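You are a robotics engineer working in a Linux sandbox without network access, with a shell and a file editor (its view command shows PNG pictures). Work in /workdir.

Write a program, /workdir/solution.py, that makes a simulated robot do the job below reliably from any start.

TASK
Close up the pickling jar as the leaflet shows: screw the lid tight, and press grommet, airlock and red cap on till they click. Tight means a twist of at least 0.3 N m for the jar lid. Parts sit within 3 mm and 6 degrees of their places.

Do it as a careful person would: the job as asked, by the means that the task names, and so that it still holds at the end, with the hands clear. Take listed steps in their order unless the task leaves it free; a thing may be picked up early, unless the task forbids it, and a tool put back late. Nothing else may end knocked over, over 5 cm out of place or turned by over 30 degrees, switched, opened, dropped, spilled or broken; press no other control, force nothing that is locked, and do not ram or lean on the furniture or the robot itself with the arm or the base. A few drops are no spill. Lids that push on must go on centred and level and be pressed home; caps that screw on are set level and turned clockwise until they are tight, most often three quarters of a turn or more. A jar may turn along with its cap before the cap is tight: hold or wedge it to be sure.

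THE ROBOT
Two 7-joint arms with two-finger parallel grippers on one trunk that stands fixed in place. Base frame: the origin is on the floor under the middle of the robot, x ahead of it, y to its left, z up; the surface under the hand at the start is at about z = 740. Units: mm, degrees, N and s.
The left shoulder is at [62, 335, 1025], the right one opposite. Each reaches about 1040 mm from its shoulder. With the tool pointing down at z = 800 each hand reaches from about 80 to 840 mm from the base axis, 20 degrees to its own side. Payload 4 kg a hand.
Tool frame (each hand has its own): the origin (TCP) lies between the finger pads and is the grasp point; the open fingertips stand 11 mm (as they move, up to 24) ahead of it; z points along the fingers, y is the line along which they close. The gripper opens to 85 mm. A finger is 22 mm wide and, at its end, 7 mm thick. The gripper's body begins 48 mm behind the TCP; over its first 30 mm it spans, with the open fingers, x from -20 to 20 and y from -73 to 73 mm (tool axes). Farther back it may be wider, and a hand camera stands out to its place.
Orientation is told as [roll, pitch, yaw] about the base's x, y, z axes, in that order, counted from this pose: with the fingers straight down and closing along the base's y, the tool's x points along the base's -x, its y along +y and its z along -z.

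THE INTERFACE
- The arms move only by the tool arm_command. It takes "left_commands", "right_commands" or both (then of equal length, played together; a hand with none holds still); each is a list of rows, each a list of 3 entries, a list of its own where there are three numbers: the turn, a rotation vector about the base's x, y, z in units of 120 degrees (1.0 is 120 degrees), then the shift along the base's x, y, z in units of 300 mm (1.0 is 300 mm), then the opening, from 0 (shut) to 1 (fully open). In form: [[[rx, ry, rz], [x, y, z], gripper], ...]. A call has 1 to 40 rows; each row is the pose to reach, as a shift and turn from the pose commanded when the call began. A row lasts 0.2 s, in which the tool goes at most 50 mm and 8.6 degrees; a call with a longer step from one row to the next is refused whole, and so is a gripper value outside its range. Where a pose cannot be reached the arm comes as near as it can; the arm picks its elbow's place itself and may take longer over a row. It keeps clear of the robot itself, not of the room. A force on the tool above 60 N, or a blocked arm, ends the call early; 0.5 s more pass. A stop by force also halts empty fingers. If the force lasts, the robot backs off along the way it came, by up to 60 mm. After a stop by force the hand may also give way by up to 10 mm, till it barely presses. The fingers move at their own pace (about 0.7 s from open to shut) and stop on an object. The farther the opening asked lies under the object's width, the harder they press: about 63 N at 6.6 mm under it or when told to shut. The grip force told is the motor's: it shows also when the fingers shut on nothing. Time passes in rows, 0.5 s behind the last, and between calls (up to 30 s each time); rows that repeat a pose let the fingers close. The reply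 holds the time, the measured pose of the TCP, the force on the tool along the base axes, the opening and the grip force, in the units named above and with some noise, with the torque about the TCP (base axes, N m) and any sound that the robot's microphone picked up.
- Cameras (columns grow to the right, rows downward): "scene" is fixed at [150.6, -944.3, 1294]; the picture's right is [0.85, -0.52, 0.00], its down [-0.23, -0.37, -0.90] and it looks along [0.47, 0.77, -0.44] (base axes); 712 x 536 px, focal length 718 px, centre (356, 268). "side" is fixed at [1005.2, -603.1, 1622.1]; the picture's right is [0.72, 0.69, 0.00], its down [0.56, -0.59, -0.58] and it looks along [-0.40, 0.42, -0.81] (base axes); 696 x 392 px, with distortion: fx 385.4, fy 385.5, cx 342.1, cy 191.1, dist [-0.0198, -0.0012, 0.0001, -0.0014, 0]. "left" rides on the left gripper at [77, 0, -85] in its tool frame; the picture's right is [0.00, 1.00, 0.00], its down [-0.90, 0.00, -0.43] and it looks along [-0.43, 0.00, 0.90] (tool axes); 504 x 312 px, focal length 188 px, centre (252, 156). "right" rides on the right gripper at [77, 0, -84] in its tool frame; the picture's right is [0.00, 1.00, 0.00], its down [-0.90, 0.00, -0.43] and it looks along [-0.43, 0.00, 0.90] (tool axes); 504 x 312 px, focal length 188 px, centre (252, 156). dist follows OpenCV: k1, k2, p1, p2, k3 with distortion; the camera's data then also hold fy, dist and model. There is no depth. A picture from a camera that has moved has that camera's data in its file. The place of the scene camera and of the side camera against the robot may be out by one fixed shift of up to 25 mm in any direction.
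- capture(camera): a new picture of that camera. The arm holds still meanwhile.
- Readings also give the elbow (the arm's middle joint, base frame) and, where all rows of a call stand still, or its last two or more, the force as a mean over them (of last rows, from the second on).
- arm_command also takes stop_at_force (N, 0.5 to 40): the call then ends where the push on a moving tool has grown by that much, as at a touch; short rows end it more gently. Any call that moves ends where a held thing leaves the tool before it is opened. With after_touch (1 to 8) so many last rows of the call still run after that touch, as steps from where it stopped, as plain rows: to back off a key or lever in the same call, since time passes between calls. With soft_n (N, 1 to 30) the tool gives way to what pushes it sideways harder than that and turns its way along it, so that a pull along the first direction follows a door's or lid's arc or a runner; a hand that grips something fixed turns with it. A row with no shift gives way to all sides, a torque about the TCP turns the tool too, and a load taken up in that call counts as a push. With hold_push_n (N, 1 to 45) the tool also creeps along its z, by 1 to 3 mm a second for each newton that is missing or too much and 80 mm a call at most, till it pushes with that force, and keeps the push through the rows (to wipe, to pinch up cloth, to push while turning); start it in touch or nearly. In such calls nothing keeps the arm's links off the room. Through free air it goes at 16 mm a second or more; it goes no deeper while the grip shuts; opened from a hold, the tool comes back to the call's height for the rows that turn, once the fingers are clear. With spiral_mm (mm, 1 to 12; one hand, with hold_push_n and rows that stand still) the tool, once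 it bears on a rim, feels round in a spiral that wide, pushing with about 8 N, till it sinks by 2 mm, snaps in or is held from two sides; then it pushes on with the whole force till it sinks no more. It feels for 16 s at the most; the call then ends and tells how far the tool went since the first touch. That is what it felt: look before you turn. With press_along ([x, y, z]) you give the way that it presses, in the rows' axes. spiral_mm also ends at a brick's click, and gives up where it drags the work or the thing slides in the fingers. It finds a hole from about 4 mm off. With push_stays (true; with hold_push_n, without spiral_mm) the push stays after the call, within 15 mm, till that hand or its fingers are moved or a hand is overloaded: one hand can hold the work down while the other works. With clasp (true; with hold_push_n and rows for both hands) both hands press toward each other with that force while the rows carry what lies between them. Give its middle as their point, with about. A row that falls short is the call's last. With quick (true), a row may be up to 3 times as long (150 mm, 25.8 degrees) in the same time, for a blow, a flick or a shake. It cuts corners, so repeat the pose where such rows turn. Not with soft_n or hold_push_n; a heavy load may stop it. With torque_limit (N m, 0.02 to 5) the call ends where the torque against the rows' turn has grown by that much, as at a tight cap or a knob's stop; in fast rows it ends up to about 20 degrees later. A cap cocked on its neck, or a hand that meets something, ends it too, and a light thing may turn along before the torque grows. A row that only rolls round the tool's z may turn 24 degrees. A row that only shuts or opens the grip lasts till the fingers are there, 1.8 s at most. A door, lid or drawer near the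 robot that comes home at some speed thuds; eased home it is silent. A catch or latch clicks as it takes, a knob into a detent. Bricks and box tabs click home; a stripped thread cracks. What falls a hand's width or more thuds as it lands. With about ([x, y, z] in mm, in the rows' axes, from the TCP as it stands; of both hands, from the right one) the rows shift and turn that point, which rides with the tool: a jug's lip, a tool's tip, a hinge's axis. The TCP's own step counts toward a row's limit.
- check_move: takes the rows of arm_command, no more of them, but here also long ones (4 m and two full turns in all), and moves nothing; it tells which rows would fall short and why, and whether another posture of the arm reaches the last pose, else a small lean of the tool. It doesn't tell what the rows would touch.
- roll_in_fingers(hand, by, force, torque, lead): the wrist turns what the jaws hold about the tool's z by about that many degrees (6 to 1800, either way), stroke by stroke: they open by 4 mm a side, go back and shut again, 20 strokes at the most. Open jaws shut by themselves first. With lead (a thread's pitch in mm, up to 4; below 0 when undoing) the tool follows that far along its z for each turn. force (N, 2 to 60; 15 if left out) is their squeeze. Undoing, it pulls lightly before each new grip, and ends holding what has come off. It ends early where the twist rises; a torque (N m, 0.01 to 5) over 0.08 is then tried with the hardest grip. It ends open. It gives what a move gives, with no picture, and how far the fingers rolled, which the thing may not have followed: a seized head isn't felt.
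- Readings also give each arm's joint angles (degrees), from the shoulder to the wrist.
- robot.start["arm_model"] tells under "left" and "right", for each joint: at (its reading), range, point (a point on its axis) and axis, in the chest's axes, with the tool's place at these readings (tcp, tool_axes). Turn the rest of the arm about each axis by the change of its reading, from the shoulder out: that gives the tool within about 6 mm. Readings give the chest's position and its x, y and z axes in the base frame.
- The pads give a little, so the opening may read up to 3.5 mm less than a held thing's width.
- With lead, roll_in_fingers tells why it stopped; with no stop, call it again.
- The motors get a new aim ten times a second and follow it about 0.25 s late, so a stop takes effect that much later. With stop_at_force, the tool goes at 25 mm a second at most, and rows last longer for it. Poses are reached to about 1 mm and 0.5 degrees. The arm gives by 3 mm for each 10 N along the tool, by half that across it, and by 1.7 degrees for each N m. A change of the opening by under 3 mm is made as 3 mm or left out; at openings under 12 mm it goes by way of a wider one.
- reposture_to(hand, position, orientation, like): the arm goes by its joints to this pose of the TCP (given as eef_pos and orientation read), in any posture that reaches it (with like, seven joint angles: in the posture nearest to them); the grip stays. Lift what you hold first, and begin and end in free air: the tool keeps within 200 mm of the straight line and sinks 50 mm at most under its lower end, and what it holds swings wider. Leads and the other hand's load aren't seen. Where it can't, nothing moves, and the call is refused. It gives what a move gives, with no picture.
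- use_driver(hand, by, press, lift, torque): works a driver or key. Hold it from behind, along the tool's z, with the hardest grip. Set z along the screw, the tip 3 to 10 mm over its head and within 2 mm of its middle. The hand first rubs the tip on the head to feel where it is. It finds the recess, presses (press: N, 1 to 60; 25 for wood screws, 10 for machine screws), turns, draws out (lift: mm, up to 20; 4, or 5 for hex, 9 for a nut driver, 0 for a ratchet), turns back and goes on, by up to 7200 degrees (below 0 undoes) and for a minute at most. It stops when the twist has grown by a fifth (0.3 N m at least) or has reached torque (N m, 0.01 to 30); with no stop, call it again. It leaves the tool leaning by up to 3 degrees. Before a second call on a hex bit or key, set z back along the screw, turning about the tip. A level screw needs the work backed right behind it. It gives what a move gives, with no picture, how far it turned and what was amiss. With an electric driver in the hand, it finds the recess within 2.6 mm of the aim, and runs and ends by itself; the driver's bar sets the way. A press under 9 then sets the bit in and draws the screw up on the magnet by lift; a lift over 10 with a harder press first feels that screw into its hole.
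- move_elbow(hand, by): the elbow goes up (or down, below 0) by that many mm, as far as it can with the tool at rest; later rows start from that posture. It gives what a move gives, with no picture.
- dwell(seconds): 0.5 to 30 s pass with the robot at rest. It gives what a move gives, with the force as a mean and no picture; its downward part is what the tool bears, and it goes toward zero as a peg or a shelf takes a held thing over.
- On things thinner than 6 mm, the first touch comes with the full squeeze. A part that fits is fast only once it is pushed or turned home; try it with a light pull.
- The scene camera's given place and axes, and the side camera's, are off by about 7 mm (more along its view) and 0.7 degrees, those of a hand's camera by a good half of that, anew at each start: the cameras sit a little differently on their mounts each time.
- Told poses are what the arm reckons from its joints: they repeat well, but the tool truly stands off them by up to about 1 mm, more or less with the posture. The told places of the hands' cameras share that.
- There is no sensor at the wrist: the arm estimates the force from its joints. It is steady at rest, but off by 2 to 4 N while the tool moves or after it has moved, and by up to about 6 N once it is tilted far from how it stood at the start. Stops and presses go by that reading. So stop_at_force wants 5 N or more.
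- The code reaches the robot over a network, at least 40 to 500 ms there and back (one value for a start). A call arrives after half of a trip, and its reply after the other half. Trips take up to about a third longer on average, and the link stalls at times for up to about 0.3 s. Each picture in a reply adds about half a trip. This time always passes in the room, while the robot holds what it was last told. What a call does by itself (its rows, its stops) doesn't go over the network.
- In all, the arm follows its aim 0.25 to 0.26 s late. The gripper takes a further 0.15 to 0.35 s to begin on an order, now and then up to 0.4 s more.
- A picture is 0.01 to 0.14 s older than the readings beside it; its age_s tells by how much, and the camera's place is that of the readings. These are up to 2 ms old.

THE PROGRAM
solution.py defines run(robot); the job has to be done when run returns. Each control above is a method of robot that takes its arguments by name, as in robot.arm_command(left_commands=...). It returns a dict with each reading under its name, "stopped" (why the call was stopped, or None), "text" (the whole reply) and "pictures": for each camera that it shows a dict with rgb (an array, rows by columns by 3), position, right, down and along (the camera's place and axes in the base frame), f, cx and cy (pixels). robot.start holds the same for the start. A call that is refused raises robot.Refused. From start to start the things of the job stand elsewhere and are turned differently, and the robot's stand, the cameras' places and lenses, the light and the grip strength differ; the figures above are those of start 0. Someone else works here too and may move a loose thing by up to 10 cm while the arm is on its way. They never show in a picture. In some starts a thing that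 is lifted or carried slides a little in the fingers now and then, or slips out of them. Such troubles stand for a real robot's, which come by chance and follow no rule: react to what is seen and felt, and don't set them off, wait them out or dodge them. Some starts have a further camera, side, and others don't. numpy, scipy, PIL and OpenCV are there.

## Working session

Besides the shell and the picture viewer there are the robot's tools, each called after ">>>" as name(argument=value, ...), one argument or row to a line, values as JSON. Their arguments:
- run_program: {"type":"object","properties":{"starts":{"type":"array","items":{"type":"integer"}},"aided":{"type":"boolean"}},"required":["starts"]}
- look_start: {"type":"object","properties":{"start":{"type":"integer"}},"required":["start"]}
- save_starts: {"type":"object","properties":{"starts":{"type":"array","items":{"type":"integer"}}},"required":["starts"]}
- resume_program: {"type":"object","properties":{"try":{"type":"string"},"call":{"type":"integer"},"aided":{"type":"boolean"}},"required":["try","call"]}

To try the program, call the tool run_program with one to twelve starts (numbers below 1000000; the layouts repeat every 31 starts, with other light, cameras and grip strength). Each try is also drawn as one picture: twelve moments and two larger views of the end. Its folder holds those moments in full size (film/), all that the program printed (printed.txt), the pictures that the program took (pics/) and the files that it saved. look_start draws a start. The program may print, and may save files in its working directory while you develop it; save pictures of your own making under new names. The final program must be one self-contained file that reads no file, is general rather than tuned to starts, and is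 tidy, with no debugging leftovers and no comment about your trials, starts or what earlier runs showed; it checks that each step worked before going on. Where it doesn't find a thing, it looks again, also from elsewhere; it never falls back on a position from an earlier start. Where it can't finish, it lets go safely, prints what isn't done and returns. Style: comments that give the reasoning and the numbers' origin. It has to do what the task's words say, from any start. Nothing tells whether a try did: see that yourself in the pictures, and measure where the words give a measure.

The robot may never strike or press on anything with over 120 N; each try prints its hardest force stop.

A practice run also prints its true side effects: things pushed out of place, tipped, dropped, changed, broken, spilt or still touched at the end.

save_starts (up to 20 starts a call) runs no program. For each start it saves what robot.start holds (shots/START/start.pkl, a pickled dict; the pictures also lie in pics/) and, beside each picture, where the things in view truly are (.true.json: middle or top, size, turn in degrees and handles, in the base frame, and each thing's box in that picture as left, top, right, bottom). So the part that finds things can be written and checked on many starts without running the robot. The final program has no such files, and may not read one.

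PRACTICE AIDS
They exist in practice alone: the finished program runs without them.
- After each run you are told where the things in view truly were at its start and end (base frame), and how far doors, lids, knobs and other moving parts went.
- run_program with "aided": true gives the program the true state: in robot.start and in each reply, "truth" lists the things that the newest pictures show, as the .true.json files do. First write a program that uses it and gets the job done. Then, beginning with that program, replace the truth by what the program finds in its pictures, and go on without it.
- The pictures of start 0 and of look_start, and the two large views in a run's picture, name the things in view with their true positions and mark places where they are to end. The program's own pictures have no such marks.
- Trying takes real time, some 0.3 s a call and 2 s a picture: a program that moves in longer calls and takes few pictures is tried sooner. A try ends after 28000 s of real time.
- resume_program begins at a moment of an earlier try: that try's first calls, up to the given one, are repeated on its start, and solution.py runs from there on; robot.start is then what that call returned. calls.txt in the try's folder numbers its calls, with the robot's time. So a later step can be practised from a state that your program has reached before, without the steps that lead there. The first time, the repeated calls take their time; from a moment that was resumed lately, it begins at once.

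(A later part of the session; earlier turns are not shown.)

```bash
cd /workdir; cat src/arms.py; cat src/probe.py src/pm.py src/dev.py
```

```text
# ------------------------------------------------------------------ the arms

SHOULDERS = {'left': np.array([62.0, 335.0, 1025.0]), 'right': np.array([62.0, -335.0, 1025.0])}
OTHER = {'left': 'right', 'right': 'left'}
WRIST_TO_TCP = 309.5    # both from the arm model; a straight arm spans 735 from shoulder to wrist,
REACH = 718.0           # and the last 17 mm are left out because the elbow gets too fast there
FOLDED = 290.0          # the elbow is at its end at 243
UPPER_ARM, FOREARM = 420.8, 314.3
DOWN_AXES = np.diag([-1.0, 1.0, -1.0])      # the tool's axes at the orientation [0, 0, 0]

Pose = namedtuple('Pose', 'place axes')


class Trouble(Exception):
    """A step did not go as planned; the text says what was seen or felt."""


class Missing(Trouble):
    """A thing does not show from any of the places that the table is surveyed from."""


def leaning(lean, azimuth):
    """Tool axes with the fingers tipped from straight down toward an azimuth and the camera on top."""
    return turn(azimuth * UP) @ turn([0, -lean, 0]) @ np.diag([1.0, -1.0, -1.0])


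def moved(pose, shift):
    return Pose(pose.place + shift, pose.axes)


def backed(pose, distance):
    return moved(pose, -distance * pose.axes[:, 2])


def stretch(hand, pose):
    """The distance from shoulder to wrist."""
    return norm(pose.place - WRIST_TO_TCP * pose.axes[:, 2] - SHOULDERS[hand])


def within_reach(hand, pose):
    """The pose, shifted level toward or away from the shoulder as far as the arm needs."""
    arm = pose.place - WRIST_TO_TCP * pose.axes[:, 2] - SHOULDERS[hand]
    flat = arm * [1, 1, 0]
    nearest, farthest = (np.sqrt(max(span ** 2 - arm[2] ** 2, 0)) for span in (FOLDED, REACH))
    return moved(pose, unit(flat) * (np.clip(norm(flat), nearest, farthest) - norm(flat)))


def home(hand):
    """Where an idle hand waits: off the table's front edge, on its own side."""
    return Pose(np.array([390, 1.3 * SHOULDERS[hand][1], 980]), leaning(15, 0))


def allowed(hand, pose):
    """Whether the arm spans to a pose and is 200 mm from the idle hand there: either's camera stands out by 100."""
    own, idle = (np.linspace(end.place, backed(end, WRIST_TO_TCP).place, 7) for end in (pose, home(OTHER[hand])))
    return FOLDED < stretch(hand, pose) < REACH and np.linalg.norm(own[:, None] - idle, axis=-1).min() > 200


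def wrist_bend(hand, pose):
    """Joint 6 with the elbow up. Near zero the wrist is singular, and the arm can come out of it twisted."""
    arm = pose.place - WRIST_TO_TCP * pose.axes[:, 2] - SHOULDERS[hand]
    at_wrist = np.arccos(np.clip((FOREARM ** 2 + arm @ arm - UPPER_ARM ** 2) / (2 * FOREARM * norm(arm)), -1, 1))
    sideways = unit(np.cross(UP, arm))
    forearm = turn(np.degrees(at_wrist) * sideways) @ arm
    return angle(forearm, pose.axes[:, 2]) * np.sign(np.cross(forearm, pose.axes[:, 2]) @ sideways)


def lean_and_twist(hand, pose):
    """The tool's lean (a rotation vector), and its twist from 'camera away from the shoulder'.

    Joint 7 ends at 175 degrees either side of that, so no move may twist through 180.
    """
    lean = unit(np.cross(-UP, pose.axes[:, 2])) * angle(-UP, pose.axes[:, 2])
    twist = heading(turn(-lean) @ pose.axes[:, 0]) - heading(pose.place - SHOULDERS[hand])
    return lean, (twist + 180) % 360 - 180


def line(hand, start, goal, step=40.0):
    """Rows from one pose to another, each under the interface's 50 mm and 8.6 degrees."""
    ends = []
    for pose in (start, goal):
        lean, twist = lean_and_twist(hand, pose)
        ends.append(np.r_[pose.place, lean, twist + heading(pose.place - SHOULDERS[hand])])
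    way = ends[1] - ends[0]
    count = int(max(norm(way[:3]) / step, (norm(way[3:6]) + abs(way[6])) / 8)) + 1
    return [Pose(row[:3], turn(row[3:6]) @ leaning(0, row[6])) for row in np.linspace(*ends, count + 1)[1:]]


class Arms:
    """The robot's calls in terms of poses. Rows start from the measured pose, so errors do not add up."""

    def __init__(self, robot):
        self.robot, self.reading = robot, robot.start
        self.asked = {hand: FULL_OPENING for hand in SHOULDERS}
        self.clicks = 0

    def call(self, control, **arguments):
        """Make a call and count the fits that are home: one snaps in, and pops if it comes out."""
        try:
            reply = getattr(self.robot, control)(**arguments)
        except self.robot.Refused as refusal:
            raise Trouble(f'the robot refused a call ({refusal})') from None
        heard = str(reply.get('heard'))
        self.clicks += heard.count('snap') - heard.count('pop')
        return reply

    def move(self, control, **arguments):
        """Make a call that moves; returns why it ended early, or None."""
        self.reading = self.call(control, **arguments)
        return self.reading['stopped'] or next((key for key in self.reading if 'out of reach' in key), None)

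    def read(self, hand, what):
        return np.array(self.reading[f'{hand}_{what}'], float)

    def pose(self, hand):
        axes = Rotation.from_euler('xyz', self.read(hand, 'orientation'), degrees=True).as_matrix() @ DOWN_AXES
        return Pose(self.read(hand, 'eef_pos'), axes)

    def width(self, hand):
        return float(np.clip(self.read(hand, 'grip_width'), 0, FULL_OPENING))

    def rows(self, hand, poses, start):
        """The poses as the interface wants them: from the start, in units of 120 degrees and 300 mm."""
        opening = min(self.asked[hand] / FULL_OPENING, 1.0)
        return {f'{hand}_commands': [[(turn_between(start.axes, pose.axes) / 120).tolist(),
                                      ((pose.place - start.place) / 300).tolist(), opening] for pose in poses]}

    def follow(self, hand, poses, **limits):
        """Play the poses; returns why that ended early, or None. A call turns less than half a turn."""
        start, poses = self.pose(hand), list(poses)
        while poses:
            count = next((i for i, pose in enumerate(poses)
                          if i == 40 or norm(turn_between(start.axes, pose.axes)) > 155), len(poses))
            ended = self.move('arm_command', **self.rows(hand, poses[:count], start), **limits)
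            if ended and (limits or 'left the tool' not in ended):
                return ended
            if ended:
                # That stop also comes when a part only shifts between the pads. The grip is checked on arrival.
                start = self.pose(hand)
                away = [norm(pose.place - start.place) / 5 + norm(turn_between(start.axes, pose.axes))
                        for pose in poses[:count]]
                poses = poses[np.argmin(away) + 1:]
                poses = poses and line(hand, start, poses[0]) + poses[1:]
            else:
                start, poses = poses[count - 1], poses[count:]
        return None

    def go(self, hand, poses):
        """A move through free air, with a last still row so that a picture may follow."""
        ended = self.follow(hand, poses + poses[-1:])
        if ended:
            raise Trouble(f'a move of the {hand} hand ended early ({ended})')

    def straight(self, hand, goal, step=20.0):
        self.go(hand, line(hand, self.pose(hand), goal, step))

    def feel(self, hand, goal, step):
        """Move till the tool touches something or arrives; returns the distance that is left.

        The force estimate drifts by up to 4 N in a move, so a stop at 6 N counts only if one at 9 N confirms it.
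        """
        for force in (6, 9):
            ended = self.follow(hand, line(hand, self.pose(hand), goal, step), stop_at_force=force)
            if not ended:
                return 0.0
            if 'as much as was asked' not in ended:
                break
        return norm(goal.place - self.pose(hand).place)

    def nudge(self, hand, shift=np.zeros(3), twist=np.zeros(3)):
        """Change the commanded pose a little, keeping whatever load the arm bears, and rest there."""
        here, count = self.pose(hand), int(max(norm(shift) / 20, norm(twist) / 8)) + 1
        return self.follow(hand, [Pose(here.place + share * shift, turn(share * twist) @ here.axes)
                                  for share in (*np.arange(1, count + 1) / count, 1, 1)])

    def grip(self, hand, opening):
        if abs(opening - self.asked[hand]) > 0.5:
            self.asked[hand] = opening
            self.follow(hand, [self.pose(hand)])

    def untwist(self, hand, place):
        """Go by the joints to a place, fingers down, in the posture with the elbow up and joint 7 mid-range."""
        self.move('reposture_to', hand=hand, position=list(map(float, place)), orientation=[0, 0, 180],
                  like=[0, 25, 0, 80, 0, 75, 0])

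    def twisted(self, hand):
        """Whether joint 3 or 5 has wandered so far from zero that the wrist is about to turn over."""
        return np.abs(self.read(hand, 'joint angles')[[2, 4]]).max() > 60

    def can_follow(self, hand, poses):
        poses = poses[::-(len(poses) // 40 + 1)][::-1]
        reply = self.call('check_move', **self.rows(hand, poses, self.pose(hand)))
        return not any('would fall short' in key for key in reply)


# ------------------------------------------------------------------ keeping clear

# What is fixed on the bench, as boxes (x, y and z ranges) from the foot of the jar, whose holder is screwed down.
FURNITURE = np.array([
    [(-58, 58), (-58, 58), (-50, 26)],          # the holder
    [(-41, 41), (-41, 41), (-50, 95)],          # the jar below its neck
    [(150, 400), (5, 440), (-50, 80)],          # the jar's leaflet, which leans away
    [(180, 400), (5, 440), (80, 268)],
    [(150, 400), (-900, -88), (-50, 268)],      # the leaflets to its right, from the nearer one's first strut on
    [(155, 400), (-88, 5), (200, 268)],         # that one's top, which overhangs
    [(-36, 16), (-800, -475), (-50, 92)],       # the water filter's cartridges
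    [(-155, -90), (-800, -515), (-50, 118)],    # its spout and fittings
    [(-137, -73), (-800, -500), (-50, 9)]], float)


@lru_cache(maxsize=None)
def hand_points(width):
    """Points 25 mm apart or less all over the hand, and the room each wants: more, the farther from the tips."""
    points = []
    for (first, second, third, fourth), other_side in hand_pieces(width):
        sizes = (norm(other_side[0] - first), norm(second - first), norm(fourth - first))
        for a, b, c in product(*(np.linspace(0, 1, int(size / 25) + 2) for size in sizes)):
            if {a, b, c} & {0, 1}:
                points.append((1 - c) * (first + b * (second - first)) + c * (fourth + b * (third - fourth))
                              + a * (other_side[0] - first))
    points = np.array(points)
    return points, np.clip(1.5 + 0.12 * (tip_ahead(width) - points[:, 2]), 1.5, 10)


def placed(points, poses):
    return np.array([pose.place + points @ pose.axes.T for pose in poses])


def run(robot):
    job = Job(robot); a = job.arms
    job.mounts = MOUNTS
    job.rim = np.array([699.5, -199.7, 854.4])
    job.stack = {'neck': Body('neck', job.rim - 11.5 * UP), **{n: Body(n, job.rim + PARTS[n].seat * UP) for n in ('weight', 'gasket')}, 'lid': Body('lid', [699.5, -199.7, 859.5])}
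    job.loose = {'cup': Body('cup', [601, -184, 756]), 'airlock': Body('airlock', [547, -301, 757], [0.2, -1, 0]), 'cap': Body('cap', [746, -576, 746])}
    job.vacated = [Body('weight', [626, 193, 751]), Body('gasket', [795, -100, 745]), Body('lid', [592, -33, 764]), Body('grommet', [639, -548, 748], -UP)]
    a.asked = {'left': 37, 'right': 12.5}
    job.taken['right'] = Grasp(0, 'right', PARTS['grommet'].under, 10, None, 30, None)
    job.held['right'] = Body('grommet', [-3.8, 0, 29.3], [-0.21, 0, 0.98])
    body = job.in_hand('right')
    job.taken['left'] = Grasp(0, 'left', PARTS['grommet'].top, 30, None, 37, a.pose('left'))
    a.grip('left', 19); job.hold('left', body); a.nudge('left')
    print(a.read('left', 'grip_force'))
    job.let_go('left', 0)
    job.look('left'); job.look('right')
    print(job.assemble('grommet'))
    job.stand_clear()

MOUNTS={'left':np.array([-2.365, -0.639, -1.006, 0.285, -0.444, 0.05]),'right':np.array([0.826, -1.686, 1.437, 0.115, -0.672, 0.055])}
ASKS=(19,0)
DEEPER=2.0


# ======== DEV LOGGING
import pickle, os, time, traceback, zlib
np.set_printoptions(suppress=True, linewidth=200)
_NM={'weight':'glass weight','gasket':'jar gasket','lid':'jar lid','grommet':'grommet','airlock':'airlock','cup':'float cup','cap':'airlock cap','neck':'pickling jar'}
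_D=dict(views=[],truth={},t=0,n=0,ctx=[])
def _r(v,k=1): return '['+','.join(f'{x:.{k}f}' for x in np.ravel(v))+']'
def L(*a):
    with open('dbg.txt','a') as f: print(f"{_D['t']:.0f}s #{_D['n']}",*a,file=f)
def _b(b):
    if b is None: return 'None'
    t=_D['truth'].get(_NM[b.name]); s=f"{b.name} {_r(b.centre)} tilt {angle(b.axis,UP):.1f} sup {b.support:.2f}"
    if t: s+=f" ERR {_r(b.centre-np.array(t['centre'])-(b.name=='neck')*46*UP)} ttilt {t['tilt']}"
    return s
class _Robot:
    def __init__(s,robot): s.robot=robot; s.start=robot.start; s.Refused=robot.Refused
    def __getattr__(s,name):
        def call(**k):
            r=getattr(s.robot,name)(**k); _D['n']+=1; _D['t']=r.get('time_s',_D['t'])
            for t in r.get('truth') or []: _D['truth'][t['name']]=t
            if name in('capture','check_move') and r.get('heard'): L('HEARD in',name,r['heard'])
            if name=='capture': _D['pic']=r['pictures'][k['camera']]; _D['seen']=r.get('truth'); return r
            if name=='check_move':
                x=[str(v)[:150] for a,v in r.items() if 'would fall' in a]
                if x: L('  . check',x)
                return r
            h=k.get('hand') or ('left' if 'left_commands' in k else 'right'); rows=k.get(h+'_commands',[])
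            x={a[:40]:str(b)[:110] for a,b in r.items() if b is not None and (a in('stopped','heard') or 'reach' in a)}
            L('  .',h[0],len(rows),_r(r[h+'_eef_pos']),_r(r[h+'_orientation']),'F',_r(r[h+'_contact_force']),'Tz',r[h+'_torque'][2],'w',r[h+'_grip_width'],r[h+'_grip_force'],'q',_r(r[h+'_joint angles'],0),x or '')
            if r.get('heard'): L('HEARD',r['heard'],'F',_r(r[h+'_contact_force']))
            if name=='reposture_to' and _D['n']>2: L('-- untwist',h)
            return r
        return call
def _wrap(name,after=None,before=None):
    f=getattr(Job,name)
    def g(self,*a,**k):
        _D['ctx'].append(name+' '+' '.join(x if isinstance(x,str) else x.name for x in a if isinstance(x,(str,Body))))
        if before: before(self,*a)
        try: r=f(self,*a,**k)
        except Trouble as e:
            if not getattr(e,'told',0): L('TROUBLE in',name,e,''); e.told=1
            raise
        finally: _D['ctx'].pop()
        if after: after(self,r,*a)
        return r
    setattr(Job,name,g)
def _look(self,v,hand):
    _D['views'].append(dict(tag=' '.join(_D['ctx'][-2:-1])+f" {_D['t']:.0f}s",ctx=list(_D['ctx']),cam=hand,pic=_D['pic'],left=tuple(self.arms.pose('left')),right=tuple(self.arms.pose('right')),w={h:self.arms.width(h) for h in OTHER},truth=_D['seen'],mount=self.mounts[hand],hiding=[(b.name,b.centre.copy(),b.axis.copy(),b.squash) for b in v.hiding]))
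_wrap('look',_look); _wrap('take')
_wrap('get_ready',lambda s,r:L('mounts',*[_r(m) for m in s.mounts.values()]))
_wrap('search',lambda s,r,names:[L('found',_b(b)) for b in [s.stack['neck']]+[s.loose.get(n) for n in names]])
_wrap('locate',lambda s,r,name,hand:L('located',hand,len(r),_b(s.loose[name]),f'open {open_end(s.loose[name],r):.2f}' if name=='cup' else ''))
_wrap('choose',lambda s,g,*a:L('grasp',g.hand,f'cost {g.cost:.1f} slant {g.slant} lean {angle(g.pose.axes[:,2],-UP):.0f} twist {lean_and_twist(g.hand,g.pose)[1]:.0f} open {g.opening} w {g.grip.width}'))
_wrap('close_on',lambda s,r,b,g:L('take',r,'w',s.arms.width(g.hand),'f',s.arms.read(g.hand,'grip_force'),_r(s.held[g.hand].centre) if r else ''))
_wrap('refit',lambda s,r,h,v:L('refit',len(v),_b(s.in_hand(h).fit(v,(2.5,),loose=(.01,.01))),'tool',_r(s.held[h].centre),f'{angle(s.held[h].axis,-UP):.1f}'))
_wrap('line_up',lambda s,r,n,own,side:L('line_up',n,'rim',_r(s.rim),'true',_D['truth'].get(_NM[n],{}).get('centre'),'side',_r(side.place-s._p),'sup',*[f'{Body(n,s.stack[n].centre).fit(v,(2.5,),loose=(.01,.01)).support:.2f}' for v in(own,[side])]),lambda s,n,own,side:setattr(s,'_p',side.place))
_wrap('set_in',lambda s,r,n,h:L('set_in',n,f'gap {s.in_hand(h).centre[2]-s.rim[2]-PARTS[n].seat:.1f}','F',_r(s.arms.read(h,'contact_force'))))
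_wrap('press',lambda s,r,h:L('pressed',s.arms.clicks,'of',s.clicks))
_wrap('inspect',lambda s,r,n,*a:L('inspect',r[1],_b(_D['best']),'off',_r(_D['best'].centre-s.rim-PARTS[n].seat*UP)))
_wrap('put_down',None,lambda s,h:L('-- put_down',h))
_wrap('cup_offset',lambda s,r,h:L('cup_offset',_r(r),_D['truth'].get('float cup',{}).get('centre')))
_wrap('tighten',lambda s,r,h:L('tight',r))
for _n in('hand_over','turn_lid','press_on','survey','lift_off','retrieve'): _wrap(_n,None,lambda s,*a,n=_n:L('--',n))
_wrap('assemble',None,lambda s,n:L('=====',n))
_fit=Body.fit
def fit(self,*a,**k):
    r=_fit(self,*a,**k)
    if _D['ctx'] and _D['ctx'][-1].startswith('inspect') and (_D.get('bn')!=_D['n'] or r.support>_D['best'].support): _D['best']=r; _D['bn']=_D['n']
    return r
Body.fit=fit
_run=run
def run(robot):
    t0=time.process_time()
    try: _run(_Robot(robot))
    except Exception: L(traceback.format_exc()); print('CRASH',traceback.format_exc()[-300:])
    finally: L('cpu',round(time.process_time()-t0)); pickle.dump(_D['views'],open('log.pkl','wb'))
```

```bash
cd /workdir; sed -n 1,426p src/eye.py
```

```text
"""Close up the pickling jar in the leaflet's order: weight, gasket, lid, grommet, airlock, float cup, red cap.

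Everything is found with the two hand cameras, by laying the outlines of stacked cylinders on the edges in their
pictures. One hand brings a part over the jar while the other watches from the side. The lid counts as done when
the twist is felt, a push fit when its click is heard. Units are mm, degrees and N, in the base frame.
"""
from collections import Counter, namedtuple
from contextlib import suppress
from functools import lru_cache
from itertools import cycle, product

import cv2
import numpy as np
from scipy import ndimage
from scipy.spatial.transform import Rotation


# ------------------------------------------------------------------ geometry

UP = np.array([0.0, 0.0, 1.0])


def norm(v):
    return float(np.linalg.norm(v))


def unit(v):
    return np.asarray(v, float) / max(norm(v), 1e-9)


def turn(vector):
    return Rotation.from_rotvec(np.asarray(vector, float), degrees=True).as_matrix()


def turn_between(first, second):
    return Rotation.from_matrix(second @ first.T).as_rotvec(degrees=True)


def angle(a, b):
    return float(np.degrees(np.arccos(np.clip(unit(a) @ unit(b), -1, 1))))


def heading(v):
    return float(np.degrees(np.arctan2(v[1], v[0])))


def toward(azimuth):
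    return turn(azimuth * UP)[:, 0]


def across(axis):
    """Two directions at right angles to an axis and to each other."""
    first = unit(np.cross(axis, [1, 0, 0] if abs(axis[0]) < 0.8 else [0, 1, 0]))
    return first, np.cross(axis, first)


def circle(axis, count):
    phi = np.linspace(0, 2 * np.pi, count, endpoint=False)
    return np.c_[np.cos(phi), np.sin(phi)] @ np.array(across(axis))


def outside(excess):
    """Distance from a box, negative within, given by how much a point exceeds it along each axis."""
    return np.linalg.norm(np.maximum(excess, 0), axis=-1) + np.minimum(excess.max(-1), 0)


# ------------------------------------------------------------------ the hand and its camera

FULL_OPENING = 85.0
# The camera on paper, in the tool frame; the rows are the picture's right, its down, and the line of sight.
CAMERA_PLACE = np.array([77.0, 0.0, -84.6])
CAMERA_AXES = np.array([[0, 1, 0], [-0.9026, 0, -0.4305], [-0.4305, 0, 0.9026]])


def tip_ahead(width):
    """The fingers swing on 57 mm links, so their tips stand from 11 mm (open) to 24 mm (shut) ahead of the TCP."""
    return -32.85 + np.sqrt(57.15 ** 2 - (width / 2 - 5.9) ** 2)


def hand_pieces(width):
    """The hand as convex blocks in its tool frame, each a ring of four corners at either side in x.

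    Pads and palm are as the interface gives them; links, wrist and camera are boxed in from the pictures.
    """
    y, z = width / 2, tip_ahead(width)
    finger = [(-11, 11, [(y, z), (y + 7.5, z), (y + 7.5, z - 38), (y, z - 38)]),
              (-8, 8, [(y + 6, z - 2), (y + 14, z - 14), (y + 20, z - 42), (y + 4, z - 42)]),
              (-20, 20, [(y + 1, z - 42), (y + 13, z - 35), (26, -84), (6, -76)]),
              (-14, 14, [(y + 10, z - 38), (y + 31, z - 48), (y / 2 + 52, -92), (25, -92)])]
    boxes = [(-12, 12, 20, -48, -75), (-30, 30, 34, -72, -100), (-38, 38, 38, -100, -150), (-46, 46, 46, -150, -340),
             (40, 100, 23, -72, -125), (40, 78, 46, -150, -190), (-60, -30, 20, -85, -140)]
    blocks = finger + [(a, b, [(-u, v) for u, v in ring]) for a, b, ring in finger]
    blocks += [(a, b, [(-half, front), (half, front), (half, rear), (-half, rear)])
               for a, b, half, front, rear in boxes]
    return np.array([[[(x, *corner) for corner in ring] for x in (a, b)] for a, b, ring in blocks], float)


# ------------------------------------------------------------------ pictures

# A pixel's tone is its red against blue, magenta against green, and brightness, as logarithms and less those of
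# the table's wood in the same picture, which takes out exposure and colour cast.
TONE = np.array([[0.5, 0, -0.5], [0.5, -1, 0.5], [1 / 3, 1 / 3, 1 / 3]], np.float32)
# Mean and spread of each thing's tone, as measured on it in the hand cameras' pictures.
COLOURS = {
    'wood': ((0.0, 0.0, 0.0), (0.10, 0.035, 0.35)),
    'other': ((-0.2, 0.0, 0.0), (0.5, 0.35, 1.0)),
    'pickles': ((-0.12, -0.13, -0.35), (0.10, 0.06, 0.35)),
    'neck': ((-0.29, -0.10, 0.05), (0.09, 0.045, 0.35)),
    'weight': ((-0.40, -0.15, 0.15), (0.07, 0.05, 0.3)),
    'gasket': ((0.42, 0.15, -0.2), (0.14, 0.09, 0.3)),
    'lid': ((-0.29, 0.04, 0.55), (0.055, 0.035, 0.25)),
    'grommet': ((-0.3, 0.06, -1.3), (0.10, 0.06, 0.45)),
    'airlock': ((-0.36, 0.02, 0.35), (0.12, 0.035, 0.35)),
    'cup': ((0.62, -0.65, -0.1), (0.25, 0.22, 0.35)),
    'cap': ((0.35, 0.62, -0.35), (0.22, 0.2, 0.4)),
}


def density(tone, colour, clipped):
    """How likely a tone is on a thing: Student's law, whose long tails allow for glints and shadows.

    The light is warm, so red is the channel that clips. There it may truly be up to 40 % higher.
    """
    mean, spread = np.float32(COLOURS[colour])
    off, redder = (tone - mean) / spread, TONE[:, 0] / spread
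    off[clipped] += np.outer(np.clip(-off[clipped] @ redder / (redder @ redder), 0, np.log(1.4)), redder)
    return (1 + (off ** 2).sum(-1) / 8) ** -5.5 / np.prod(spread)


class View:
    """A hand camera's picture, with the camera's pose and with what stands in its way."""

    def __init__(self, picture, hands, mount=np.zeros(6), table=740.0):
        """hands: place, axes and opening of the hand that carries the camera, then of the other."""
        self.rgb = picture['rgb'].astype(np.float32)
        self.f, self.centre = picture['f'], np.array([picture['cx'], picture['cy']]) - 0.5
        self.hands, self.tool = hands, hands[0][:2]
        self.mount(mount)
        # The middle of the table top is mostly bare, so its median tone is the wood's.
        x, y = np.meshgrid(np.arange(520, 810, 6.0), np.arange(-600, 320, 6.0))
        uv, depth = self.project(np.c_[x.ravel(), y.ravel(), np.full(x.size, table)])
        seen = self.shows(uv, depth)
        tone = np.log(self.rgb + 10) @ TONE.T
        wood = self.sample(tone, uv[seen]) if seen.sum() > 30 else tone.reshape(-1, 3)
        self.tone = tone - np.median(wood, axis=0)
        self.maps, self.hiding = {}, []

    def mount(self, mount):
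        """Place the camera with this shift and twist on its mount, and mask both hands in the picture."""
        place, axes = self.tool
        self.place = place + axes @ (CAMERA_PLACE + mount[:3])
        self.axes = CAMERA_AXES @ (axes @ turn(mount[3:])).T
        self.masked = np.zeros(self.rgb.shape[:2], np.uint8)
        for place, axes, width in self.hands:
            for piece in hand_pieces(width):
                uv, depth = self.project(place + piece.reshape(-1, 3) @ axes.T)
                if depth.min() > 8:
                    cv2.fillConvexPoly(self.masked, cv2.convexHull(np.round(uv).astype(np.int32)), 1)
        self.masked = cv2.dilate(self.masked, np.ones((3, 3), np.uint8))

    def project(self, points):
        local = (points - self.place) @ self.axes.T
        depth = local[..., 2]
        return local[..., :2] * (self.f / np.maximum(depth, 1.0))[..., None] + self.centre, depth

    def shows(self, uv, depth):
        rows, columns = self.masked.shape
        inside = (depth > 20) & np.all((uv > 1) & (uv < [columns - 2, rows - 2]), axis=-1)
        u, v = np.moveaxis(np.where(inside[..., None], np.round(uv), 0).astype(int), -1, 0)
        return inside & (self.masked[v, u] == 0)

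    @staticmethod
    def sample(image, uv):
        grid = (uv if uv.ndim == 3 else uv[:, None]).astype(np.float32)
        values = cv2.remap(image, grid, None, cv2.INTER_LINEAR, borderMode=cv2.BORDER_REPLICATE)
        return values if uv.ndim == 3 else values[:, 0]

    def likeness(self, colour):
        """For each pixel, the chance that it shows this thing rather than what usually surrounds it."""
        if colour not in self.maps:
            odds = {'other': 1, 'wood': 2, **({'pickles': 1} if colour == 'neck' else {}), colour: 1}
            chances = {name: odds[name] * density(self.tone, name, self.rgb[..., 0] > 250) for name in odds}
            self.maps[colour] = np.float32(chances[colour] / sum(chances.values()))
        return self.maps[colour]


def seek_edges(view, inside, uv, normal, reach):
    """For each outline point, the offset of the likeliest edge along its normal (px), and its merit (0 to 1).

    A good edge is steep, with the thing's colour 2 px inside it and not 2 px outside. Shadows and wood grain
    change brightness alone, so that counts for less than hue.
    """
    steps = np.arange(-reach - 3, reach + 3.1, 0.5)
    probes = uv[:, None] + steps[None, :, None] * normal[:, None]
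    colour = view.sample(view.rgb, probes) @ TONE.T * np.float32([1, 1, 0.6])
    slope = 2 * np.linalg.norm(ndimage.gaussian_filter1d(colour, 1.3, axis=1, order=1), axis=2)
    like = ndimage.uniform_filter1d(view.sample(inside, probes), 4, axis=1)
    mid = slice(6, -6)
    peak = (slope[:, mid] >= slope[:, 5:-7]) & (slope[:, mid] > slope[:, 7:-5])
    merit = peak * slope[:, mid] / (slope[:, mid] + 3) * like[:, 2:-10] * (1 - 0.8 * like[:, 11:-1])
    best = np.argmax(merit * np.exp(-0.5 * (steps[mid] / (0.8 * reach)) ** 2), axis=1)
    rows = np.arange(len(uv))
    left, top, right = (slope[rows, best + k] for k in (5, 6, 7))
    vertex = np.clip(0.25 * (left - right) / np.minimum(left - 2 * top + right, -1e-6), -0.25, 0.25)
    return steps[mid][best] + vertex, merit[rows, best]


def settle(rows, offset, merit, spread, back, reach):
    """The least-squares step that lays an outline on its edges, and the offsets that remain.

    Stray edges are heeded less in each round. A spring pulls each unknown back, the softer the wider its spread.
    """
    stiff = 1 / np.square(spread)
    step = np.zeros(len(stiff))
    for scale in reach * np.array([2, 1, 0.5, 0.35]):
        weight = merit / (1 + ((offset - rows @ step) / scale) ** 2) ** 2
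        step = np.linalg.solve(rows.T * weight @ rows + np.diag(stiff), rows.T * weight @ offset + stiff * back)
    return step, offset - rows @ step


# Straight edges of one open finger and its links that show against the table: their ends in the tool frame.
FINGER_EDGES = np.array([
    [(7.0, 42.62, 11.0), (-7.0, 42.62, 11.0)],
    [(-10.95, 42.66, 5.0), (-10.95, 42.66, -22.0)],
    [(9.75, 48.3, 9.3), (9.95, 43.9, 8.8)],
    [(10.7, 13.25, -48.55), (10.55, 8.75, -48.5)],
    [(17.2, 29.1, -49.35), (17.15, 22.65, -56.85)]])


def calibrate(views):
    """Shift and twist of a camera on its mount, from its own open fingers, and the share of edges that agree.

    The mount is off by about 4 mm and 0.4 degrees, while the fits leave only about a millimetre of play.
    """
    share = np.linspace(0, 1, 8)[:, None]
    edges = [(side, first, last) for side in (1, -1) for first, last in FINGER_EDGES * [1, side, 1]]
    points = np.vstack([first + share * (last - first) for _, first, last in edges])
    ways = np.repeat([side * (first - last) for side, first, last in edges], len(share), axis=0)

    def outline(view):
        place, axes = view.tool
        world = place + points @ axes.T
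        normals = np.cross(ways @ axes.T, world - view.place)
        flat = normals @ view.axes[:2].T
        size = np.linalg.norm(flat, axis=1)[:, None]
        uv, depth = view.project(world)
        return world, uv, flat / size, normals / size * (view.f / depth)[:, None]

    # First the shift, up to three times the usual, that puts the most wood just outside the fingers.
    grid = np.mgrid[-12:12.1:1.5, -12:12.1:1.5, -12:12.1:1.5].reshape(3, -1).T
    contrast = -(grid ** 2).sum(1) / 50
    for view in views:
        view.mount(np.zeros(6))
        world, _, normal, _ = outline(view)
        uv, _ = view.project(world - (grid @ view.tool[1].T)[:, None])
        wood = cv2.GaussianBlur(view.likeness('wood'), (0, 0), 1.0)
        contrast += (view.sample(wood, uv + 2 * normal) - view.sample(wood, uv - 2 * normal)).sum(1)
    mount = np.r_[grid[np.argmax(contrast)], 0, 0, 0]
    spread = np.array([3, 3, 3, 0.25, 0.25, 0.25]) / 0.3       # per axis, against an edge's error of 0.3 px
    for reach in (5, 4, 3, 2, 2):
        found = []
        for view in views:
            view.mount(mount)
            world, uv, normal, gain = outline(view)
            offset, merit = seek_edges(view, 0.8 - 0.6 * view.likeness('wood'), uv, normal, reach)
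            rows = -np.c_[gain @ view.tool[1], np.radians(np.cross(world - view.place, gain) @ view.tool[1])]
            inside = uv[:, 1] < len(view.rgb) - 5
            found.append((rows[inside], offset[inside], merit[inside]))
        step, left = settle(*map(np.concatenate, zip(*found)), spread, -mount, reach)
        mount += step
    return mount, float(np.mean(np.abs(left) < 0.5))


# ------------------------------------------------------------------ round things

# Each thing as cylinders (from, to, radius) along its axis from its middle, the widest first, and the mouths of
# its bores (level, radius). The axis points up in the finished jar. Sizes are measured from the outlines.
SHAPES = {
    'neck': ([(-11.5, 11.5, 29.1)], [(11.5, 25.5)]),
    'weight': ([(-8.5, -3, 24.1), (-3, 11, 7.5)], []),
    'gasket': ([(3, 5, 29.1), (-5, 3, 24)], [(5, 21.1), (-5, 21.1)]),
    'lid': ([(-17, 1.4, 33.4), (1.4, 17, 18.3)], [(17, 8.3)]),
    'grommet': ([(1.2, 8.5, 11.3), (-8.5, 1.2, 7.8)], []),
    'airlock': ([(-15.2, 39.5, 16.2), (-39.5, -15.2, 4.2)], []),
    'cup': ([(-16.4, 16.4, 10.3)], []),
    'cap': ([(-5.5, 5, 19.9)], []),
}
# How far an edge is sought (px) in each round of a fit, from a rough guess.
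WIDE = (8, 8, 6, 4, 3, 2.5, 2.5)


def half_height(name):
    return max(high for _, high, _ in SHAPES[name][0])


class Body:
    """A thing at a pose. Its support, from 0 to 1, tells how much of its outline the last fit found."""

    def __init__(self, name, centre, axis=UP, squash=np.eye(3), support=0.0):
        self.name, self.centre, self.axis = name, np.array(centre, float), unit(axis)
        self.squash, self.support = squash, support
        self.solids, self.mouths = SHAPES[name]

    def reversed(self):
        """The other way round, with its widest cylinder where it was."""
        low, high, _ = self.solids[0]
        return Body(self.name, self.centre + (low + high) * self.axis, -self.axis, self.squash)

    def squared(self):
        """Exactly on end or on its side, if within 6 degrees: that is the fit's error, and most parts lie flat."""
        tilt, axis = min(angle(self.axis, UP), angle(self.axis, -UP)), self.axis
        if not 6 < tilt < 84:
            axis = axis * ([0, 0, 1] if tilt < 45 else [1, 1, 0])
        return Body(self.name, self.centre, axis, self.squash, self.support)

    def heights(self):
        """Levels of the lowest and the highest point."""
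        rise = self.axis[2]
        levels = [self.centre[2] + z * rise + side * radius * np.sqrt(max(1 - rise ** 2, 0))
                  for *ends, radius in self.solids for z in ends for side in (1, -1)]
        return min(levels), max(levels)

    def distance(self, points):
        """How far each point lies outside the body; negative inside."""
        offset = points - self.centre
        z = offset @ self.axis
        out = np.sqrt(np.maximum((offset ** 2).sum(-1) - z ** 2, 0))
        return np.min([outside(np.stack([np.abs(z - (low + high) / 2) - (high - low) / 2, out - radius], -1))
                       for low, high, radius in self.solids], axis=0)

    def skin(self):
        """Points on the body's rims."""
        return np.vstack([self.centre + z * self.axis + radius * circle(self.axis, 12)
                          for *ends, radius in self.solids for z in ends])

    def crossed(self, eye, points, solid, margin, front=False):
        """Which rays from the eye through the points meet one of the cylinders (with front: before the point)."""
        low, high, radius = solid
        start, way = eye - self.centre, points - eye
        z, dz = start @ self.axis, way @ self.axis
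        dz = np.where(np.abs(dz) < 1e-6, 1e-6, dz)
        ends = np.sort([(low - margin - z) / dz, (high + margin - z) / dz], axis=0)
        if front:
            ends[1] = np.minimum(ends[1], 1.0)
        start, way = start - z * self.axis, way - np.outer(dz, self.axis)
        t = np.clip(-(way @ start) / np.maximum((way ** 2).sum(1), 1e-9), ends[0], ends[1])
        return (ends[0] < ends[1]) & (np.linalg.norm(start + t[:, None] * way, axis=1) < radius + margin)

    def outline(self, eye, spacing):
        """Points of the outline as seen from the eye, and the outward normals of their lines of sight."""
        height = (eye - self.centre) @ self.axis
        out = eye - self.centre - height * self.axis
        first = unit(out) if norm(out) > 1e-3 else across(self.axis)[0]
        second = np.cross(self.axis, first)
        points, normals = [], []

        def rim(z, radius):
            phi = np.linspace(0, 2 * np.pi, max(12, int(2 * np.pi * radius / spacing)), endpoint=False)
            radial = np.outer(np.cos(phi), first) + np.outer(np.sin(phi), second)
            ring = self.centre + z * self.axis + radius * radial
            return ring, np.cross(np.cross(self.axis, radial), ring - eye), radial

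        for i, (low, high, radius) in enumerate(self.solids):
            own = []
            for z, sign in ((high, 1), (low, -1)):
                # A rim belongs to the outline where either its end face or its wall faces the eye, but not both.
                ring, normal, radial = rim(z, radius)
                keep = (radial @ out > radius) != (sign * (height - z) > 0)
                outward = np.sign((normal * (radial + sign * self.axis)).sum(1))[:, None]
                own.append((ring[keep], (normal * outward)[keep]))
            if norm(out) > 1.05 * radius:
                cos = radius / norm(out)
                z = np.arange(low + 1, high - 0.5, spacing * norm(eye - self.centre) / norm(out))
                for sin in np.sqrt(1 - cos ** 2) * np.array([1, -1]):
                    radial = cos * first + sin * second
                    own.append((self.centre + np.outer(z, self.axis) + radius * radial, np.tile(radial, (len(z), 1))))
            ring, normal = map(np.vstack, zip(*own))
            keep = np.ones(len(ring), bool)
            for other in self.solids[:i] + self.solids[i + 1:]:
                keep &= ~self.crossed(eye, ring, other, 0.3)
            points.append(ring[keep])
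            normals.append(normal[keep])
        for z, radius in self.mouths:
            if np.sign(z) * (height - z) > 0.3 * norm(out):
                ring, normal, radial = rim(z, radius)
                points.append(ring)
                normals.append(-normal * np.sign((normal * radial).sum(1))[:, None])
        return np.vstack(points), np.vstack(normals)

    def edges(self, view, reach):
        """Visible outline points 2.5 px apart, the px they move per mm, and their edges' offsets and merits."""
        swell = np.linalg.inv(self.squash)
        eye = self.centre + swell @ (view.place - self.centre)
        points, normals = self.outline(eye, 2.5 * norm(self.centre - view.place) / view.f)
        points, normals = self.centre + (points - self.centre) @ self.squash, normals @ swell
        uv, depth = view.project(points)
        keep = view.shows(uv, depth)
        for other in view.hiding:
            for solid in other.solids * (other.name != self.name):
                keep &= ~other.crossed(view.place, points, solid, 2.0, front=True)
        points, normals, uv, depth = points[keep], normals[keep], uv[keep], depth[keep]
        if len(points) < 4:
            return None
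        flat = normals @ view.axes[:2].T
        size = np.maximum(np.linalg.norm(flat, axis=1), 1e-9)[:, None]
        offset, merit = seek_edges(view, view.likeness(self.name), uv, flat / size, reach)
        return points, normals / size * (view.f / depth)[:, None], offset, merit

    def fit(self, views, reaches, loose=(10.0, 20.0)):
        """Move onto the edges, sought within each reach (px) in turn; loose: the mm and degrees it may be off."""
        centre, axis = self.centre, self.axis
        spread = np.repeat([loose[0], np.radians(loose[1])], [3, 2])
        self.support = 0.0
        for reach in reaches:
            found = [edges for edges in (self.edges(view, reach) for view in views) if edges]
            if not found:
                return self
            points, gain, offset, merit = map(np.concatenate, zip(*found))
            tips = np.array(across(self.axis))
            rows = np.c_[gain, np.cross(points - self.centre, gain) @ tips.T]
            back = np.r_[centre - self.centre, tips @ np.cross(self.axis, axis)]
            step, left = settle(rows, offset, merit, spread, back, reach)
            self.centre = self.centre + step[:3]
            self.axis = turn(np.degrees(step[3:] @ tips)) @ self.axis
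        self.support = float(np.mean(merit * np.exp(-0.5 * (left / 0.7) ** 2)))
        return self
```

```bash
cd /workdir; cat src/find.py; cat a2.py js.py; ls runs | grep -E '^03[2-6]'
```

```text
# ------------------------------------------------------------------ finding things

# How a thing at rest shows from above: the radii of its hole, of its patch of colour and of the clear ring
# round that, and how high over the table that patch lies (all mm).
PATCHES = {'weight': (0, 20, 29, 13), 'gasket': (22, 28, 34, 9), 'lid': (10, 28, 40, 20), 'grommet': (0, 7, 16, 13),
           'airlock': (0, 13, 36, 20), 'cup': (0, 8, 22, 18), 'cap': (0, 15, 24, 10), 'pickles': (0, 34, 70, 56)}
# Flat parts have nearly the same outline either way up, so they count as upright till the edges say otherwise.
UPRIGHT_ODDS = {'weight': 0.15, 'gasket': 0.02, 'lid': 0.03}


def spots(colour, views, floor, area, patch):
    """Places where such a patch of a colour shows in the two best views, and how clearly (0 to 1), best first."""
    hole, inner, outer, height = patch
    x, y = np.meshgrid(np.arange(*area[0], 2.0), np.arange(*area[1], 2.0))
    points = np.dstack([x, y, np.full_like(x, floor + height)])
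    half = outer // 2 + 3
    radius = 2 * np.hypot(*np.mgrid[-half:half + 1, -half:half + 1])
    kernels = [np.float32(k / k.sum()) for k in
               ((radius >= hole) & (radius <= inner), (radius < hole - 8) | (radius >= outer) & (radius <= outer + 6))]
    scores = []
    for view in views:
        uv, depth = view.project(points)
        seen = np.float32(view.shows(uv, depth))
        like = view.sample(view.likeness(colour), uv) * seen
        share = [cv2.filter2D(seen, -1, k) for k in kernels]
        within, without = (cv2.filter2D(like, -1, k) / np.maximum(s, 0.1) for k, s in zip(kernels, share))
        scores.append((within - without) * (share[0] > 0.6) * np.minimum(share[1] / 0.8, 1))
    score = np.sort(scores, axis=0)[-2:].mean(0)
    peaks = np.argwhere((score == ndimage.maximum_filter(score, inner + 6)) & (score > 0.12))
    return sorted(((points[at], float(score[at])) for at in map(tuple, peaks)), key=lambda peak: -peak[1])


def slide(body, views):
    """Shift a guess to where its outline best parts the body's colour from the rest; returns that contrast."""
    shifts = np.mgrid[-12:13:3, -12:13:3, -4:5:8].reshape(3, -1).T
    contrast = 0.0
    for view in views:
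        points, normals = body.outline(view.place, 4)
        normals /= np.linalg.norm(normals, axis=1)[:, None]
        for side in (1, -1):
            uv, depth = view.project(points - 3 * side * normals + shifts[:, None])
            contrast += side * (view.sample(view.likeness(body.name), uv) * view.shows(uv, depth)).mean(1)
    body.centre = body.centre + shifts[np.argmax(contrast)]
    return contrast.max()


def likeliest(guesses, views, doubt):
    """The fit that best explains the edges, for all the doubt about its pose, tried either way round."""
    def merit(body):
        return body.support + UPRIGHT_ODDS.get(body.name, 0.015) * (body.axis[2] > 0.9) - doubt(body)

    best = max((body.fit(views, (7, 7, 5, 4, 3, 2.5)) for body in guesses), key=merit)
    return max((body.fit(views, (5, 4, 3, 2.5, 2.5)) for body in (best, best.reversed())), key=merit)


def resting(name, spot, views, floor):
    """The part at a spot on the table or on an 8 mm board: on either end, or on its side if it is slim."""
    low, high, radius = SHAPES[name][0][0]
    standing = [Body(name, [*spot[:2], floor + 4 + half_height(name)], sign * UP) for sign in (1, -1)]
    for body in standing:
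        slide(body, views)
    # The grommet's head is wider than its stem, so it lies at a slope of one in four.
    axes = [toward(azimuth) + 0.25 * (name == 'grommet') * UP for azimuth in range(0, 360, 20)]
    lying = [Body(name, [*spot[:2], floor + 4 + radius] - (low + high) / 3 * axis, axis)
             for axis in axes[:{'grommet': 18, 'airlock': 18, 'cup': 9}.get(name, 0)]]
    return likeliest(standing + sorted(lying, key=lambda body: -slide(body, views))[:6], views,
                     lambda body: np.clip(0.02 * (abs(body.heights()[0] - floor - 4.5) - 7.5), 0, 0.2))


def leaning_at(name, spot, views):
    """The part at a spot in space, at whatever tilt: one that has fallen may lean on the jar or the peg."""
    axes = [UP, -UP] + [turn(azimuth * UP) @ turn([0, tilt, 0]) @ UP
                        for tilt, azimuth in product(range(30, 180, 30), range(0, 360, 30))]
    guesses = sorted((Body(name, spot, axis) for axis in axes), key=lambda body: -slide(body, views))
    return likeliest(guesses[:4], views, lambda body: 0)


def open_end(body, views):
    """Evidence that a cup's or cap's open end is the one its axis starts from (above 0) or points to (below 0).

    A closed end is evenly lit. Within an open one the shadow is darker than the rim by 0.4 or more, in logarithms.
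    """
    _, high, radius = body.solids[0]
    evidence = 0.0
    for view, sign in product(views, (1, -1)):
        face = body.centre + sign * high * body.axis
        facing = sign * unit(view.place - face) @ body.axis
        rings = np.multiply.outer([0.45 * radius, 0.6 * radius, 0.75 * radius, radius - 1.3], circle(body.axis, 24))
        uv, depth = view.project(face + rings)
        if facing > 0.3 and view.shows(uv, depth).mean() > 0.9:
            *within, rim = view.sample(view.tone, uv)[..., 2]
            evidence += sign * facing * np.clip(0.4 - (np.median(rim) - np.percentile(within, 15)), -0.2, 0.2)
    return evidence


def find(name, views, floor, area, clearance):
    """The part as it lies in an area, or None. It cannot be where the clearance says that something else is.

    Fingers, glints and blur take about half of a true outline, so a support under 0.3 counts as chance. Shadow takes
    a third of the rest, which is allowed for where the patch of colour leaves no doubt. Under 0.42 the part may lie
    otherwise than flat, and is also sought at every height up to the jar's.
    """
    def fits(peaks, fit):
        tried = []
        for spot, score in sorted(peaks, key=lambda peak: -peak[1]):
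            if len(tried) < 8 and clearance(spot) > 0 and all(norm(spot - old) > 25 for old in tried):
                tried.append(spot)
                body = fit(spot)
                in_view = max(view.shows(*view.project(body.skin())).mean() for view in views)
                outlined = body.support > (0.2 if score > 0.8 else 0.3)
                if outlined and in_view > 0.6 and clearance(body.skin()).min() > -10:
                    yield score * (body.support + 0.5) * in_view, body

    peaks = [peak for peak in spots(name, views, floor, area, PATCHES[name]) if peak[1] > 0.3]
    found = fits(peaks, lambda spot: resting(name, spot, views, floor))
    _, body = max(found, key=lambda pair: pair[0], default=(0, None))
    if len(views) > 1 and (not body or body.support < 0.42):
        radius, needed = int(SHAPES[name][0][0][2]), max(body.support + 0.08 if body else 0, 0.42)
        peaks = [peak for height in range(15, 120, 12)
                 for peak in spots(name, views, floor, area, (0, radius, radius + 14, height))]
        for _, fallen in fits(peaks, lambda spot: leaning_at(name, spot, views)):
            if fallen.support > needed:
                body, needed = fallen, fallen.support
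    if body and name in ('cup', 'cap') and open_end(body, views) < 0:
        body.axis = -body.axis
    return body
from js import *
import sys
run=sys.argv[1]; a,b=map(int,sys.argv[2:4]); ims=[]
for f in pics(run):
    n=int(os.path.basename(f)[:3])
    if a<=n<=b:
        j,p,ax=raw(f); im=cv2.imread(f); cv2.putText(im,f"{n} {f.split('_')[-1][0]} tcp {p.round().astype(int).tolist()}",(3,18),0,.6,(0,255,255),2); ims.append(im)
C=int(sys.argv[4])
while len(ims)%C: ims.append(ims[0]*0)
cv2.imwrite('v/a.png',np.vstack([np.hstack(ims[i:i+C]) for i in range(0,len(ims),C)]))
# views from the pics/ of a clean run (tool pose derived from the camera's json)
import json,glob,os
exec(open('src/eye.py').read()+open('src/find.py').read()+open('src/arms.py').read()+open('src/job.py').read())
np.set_printoptions(suppress=True,precision=2,linewidth=200)
def raw(f):
    j=json.load(open(f[:-4]+'.json')); j['rgb']=cv2.imread(f)[...,::-1]
    A=np.array([j['right'],j['down'],j['along']]); U,_,W=np.linalg.svd(A); A=U@W
    axes=A.T@CAMERA_AXES; U,_,W=np.linalg.svd(axes); axes=U@W
    return j,np.array(j['position'])-axes@CAMERA_PLACE,axes
FAR=(np.array([-2000.,0,0]),np.eye(3),85.)
def pics(run):
    return [f for f in sorted(glob.glob(f'runs/{run}/pics/*.png')) if not os.path.basename(f).startswith('000')]
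def jview(f,mount=np.zeros(6),w=85.):
    j,p,a=raw(f); return View(j,[(p,a,w),FAR],mount)
def mounts(run):
    out={}
    for h in OTHER:
        f=[f for f in pics(run) if h in f][0]
        out[h],s=calibrate([jview(f)])
    return out
def crop(v,c,size=250,mm=110):
    uv,z=v.project(np.array(c,float)); s=max(int(mm*v.f/z),8)
    return cv2.resize(cv2.getRectSubPix(v.rgb[...,::-1].copy(),(s,s),tuple(map(float,uv))),(size,size),interpolation=cv2.INTER_CUBIC).clip(0,255).astype('u1')
032_start449120
033_start449120
034_start449120
035_start449120
036_start165091
036_start175204
036_start234024
036_start336034
036_start425576
036_start516047
036_start548132
036_start599977
036_start669487
036_start72218
036_start861704
036_start863608
```

```bash
cd /workdir; cat runs/036_start175204/printed.txt; sed -n 140,175p runs/036_start175204/calls.txt | cut -c1-260; ls runs/036_start175204 runs/036_start175204/film; python a2.py 036_start175204 171 201 3
```

```text
grommet: the grommet slipped out of the fingers
grommet: it is nowhere to be seen
grommet: it is nowhere to be seen
Not done: grommet, airlock, float cup, red cap
140 283.9 s capture
141 289.8 s arm_command
142 292.9 s arm_command
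143 293.1 s capture
144 296.2 s arm_command
145 296.4 s capture
146 297.4 s check_move
147 300.9 s arm_command
148 301.0 s capture
149 302.1 s arm_command
150 304.4 s arm_command
151 305.8 s arm_command
152 312.5 s arm_command
153 317.6 s arm_command
154 317.7 s capture
155 317.9 s capture
156 318.5 s check_move
157 325.6 s arm_command
158 326.6 s arm_command
159 328.9 s arm_command
160 330.5 s arm_command
161 331.8 s arm_command
162 332.8 s arm_command
163 334.5 s arm_command
164 340.9 s arm_command
165 345.4 s reposture_to
166 350.9 s arm_command
167 357.4 s arm_command
168 357.6 s capture
169 357.8 s capture
170 359.1 s arm_command
171 360.8 s arm_command
172 365.9 s arm_command
173 370.4 s reposture_to
174 376.4 s arm_command
175 382.5 s arm_command
runs/036_start175204:
calls.txt
film
film.png
pics
printed.txt
solution.py

runs/036_start175204/film:
00_0s.png
01_31s.png
02_51s.png
03_90s.png
04_124s.png
05_162s.png
06_199s.png
07_253s.png
08_313s.png
09_392s.png
10_481s.png
11_577s.png
```

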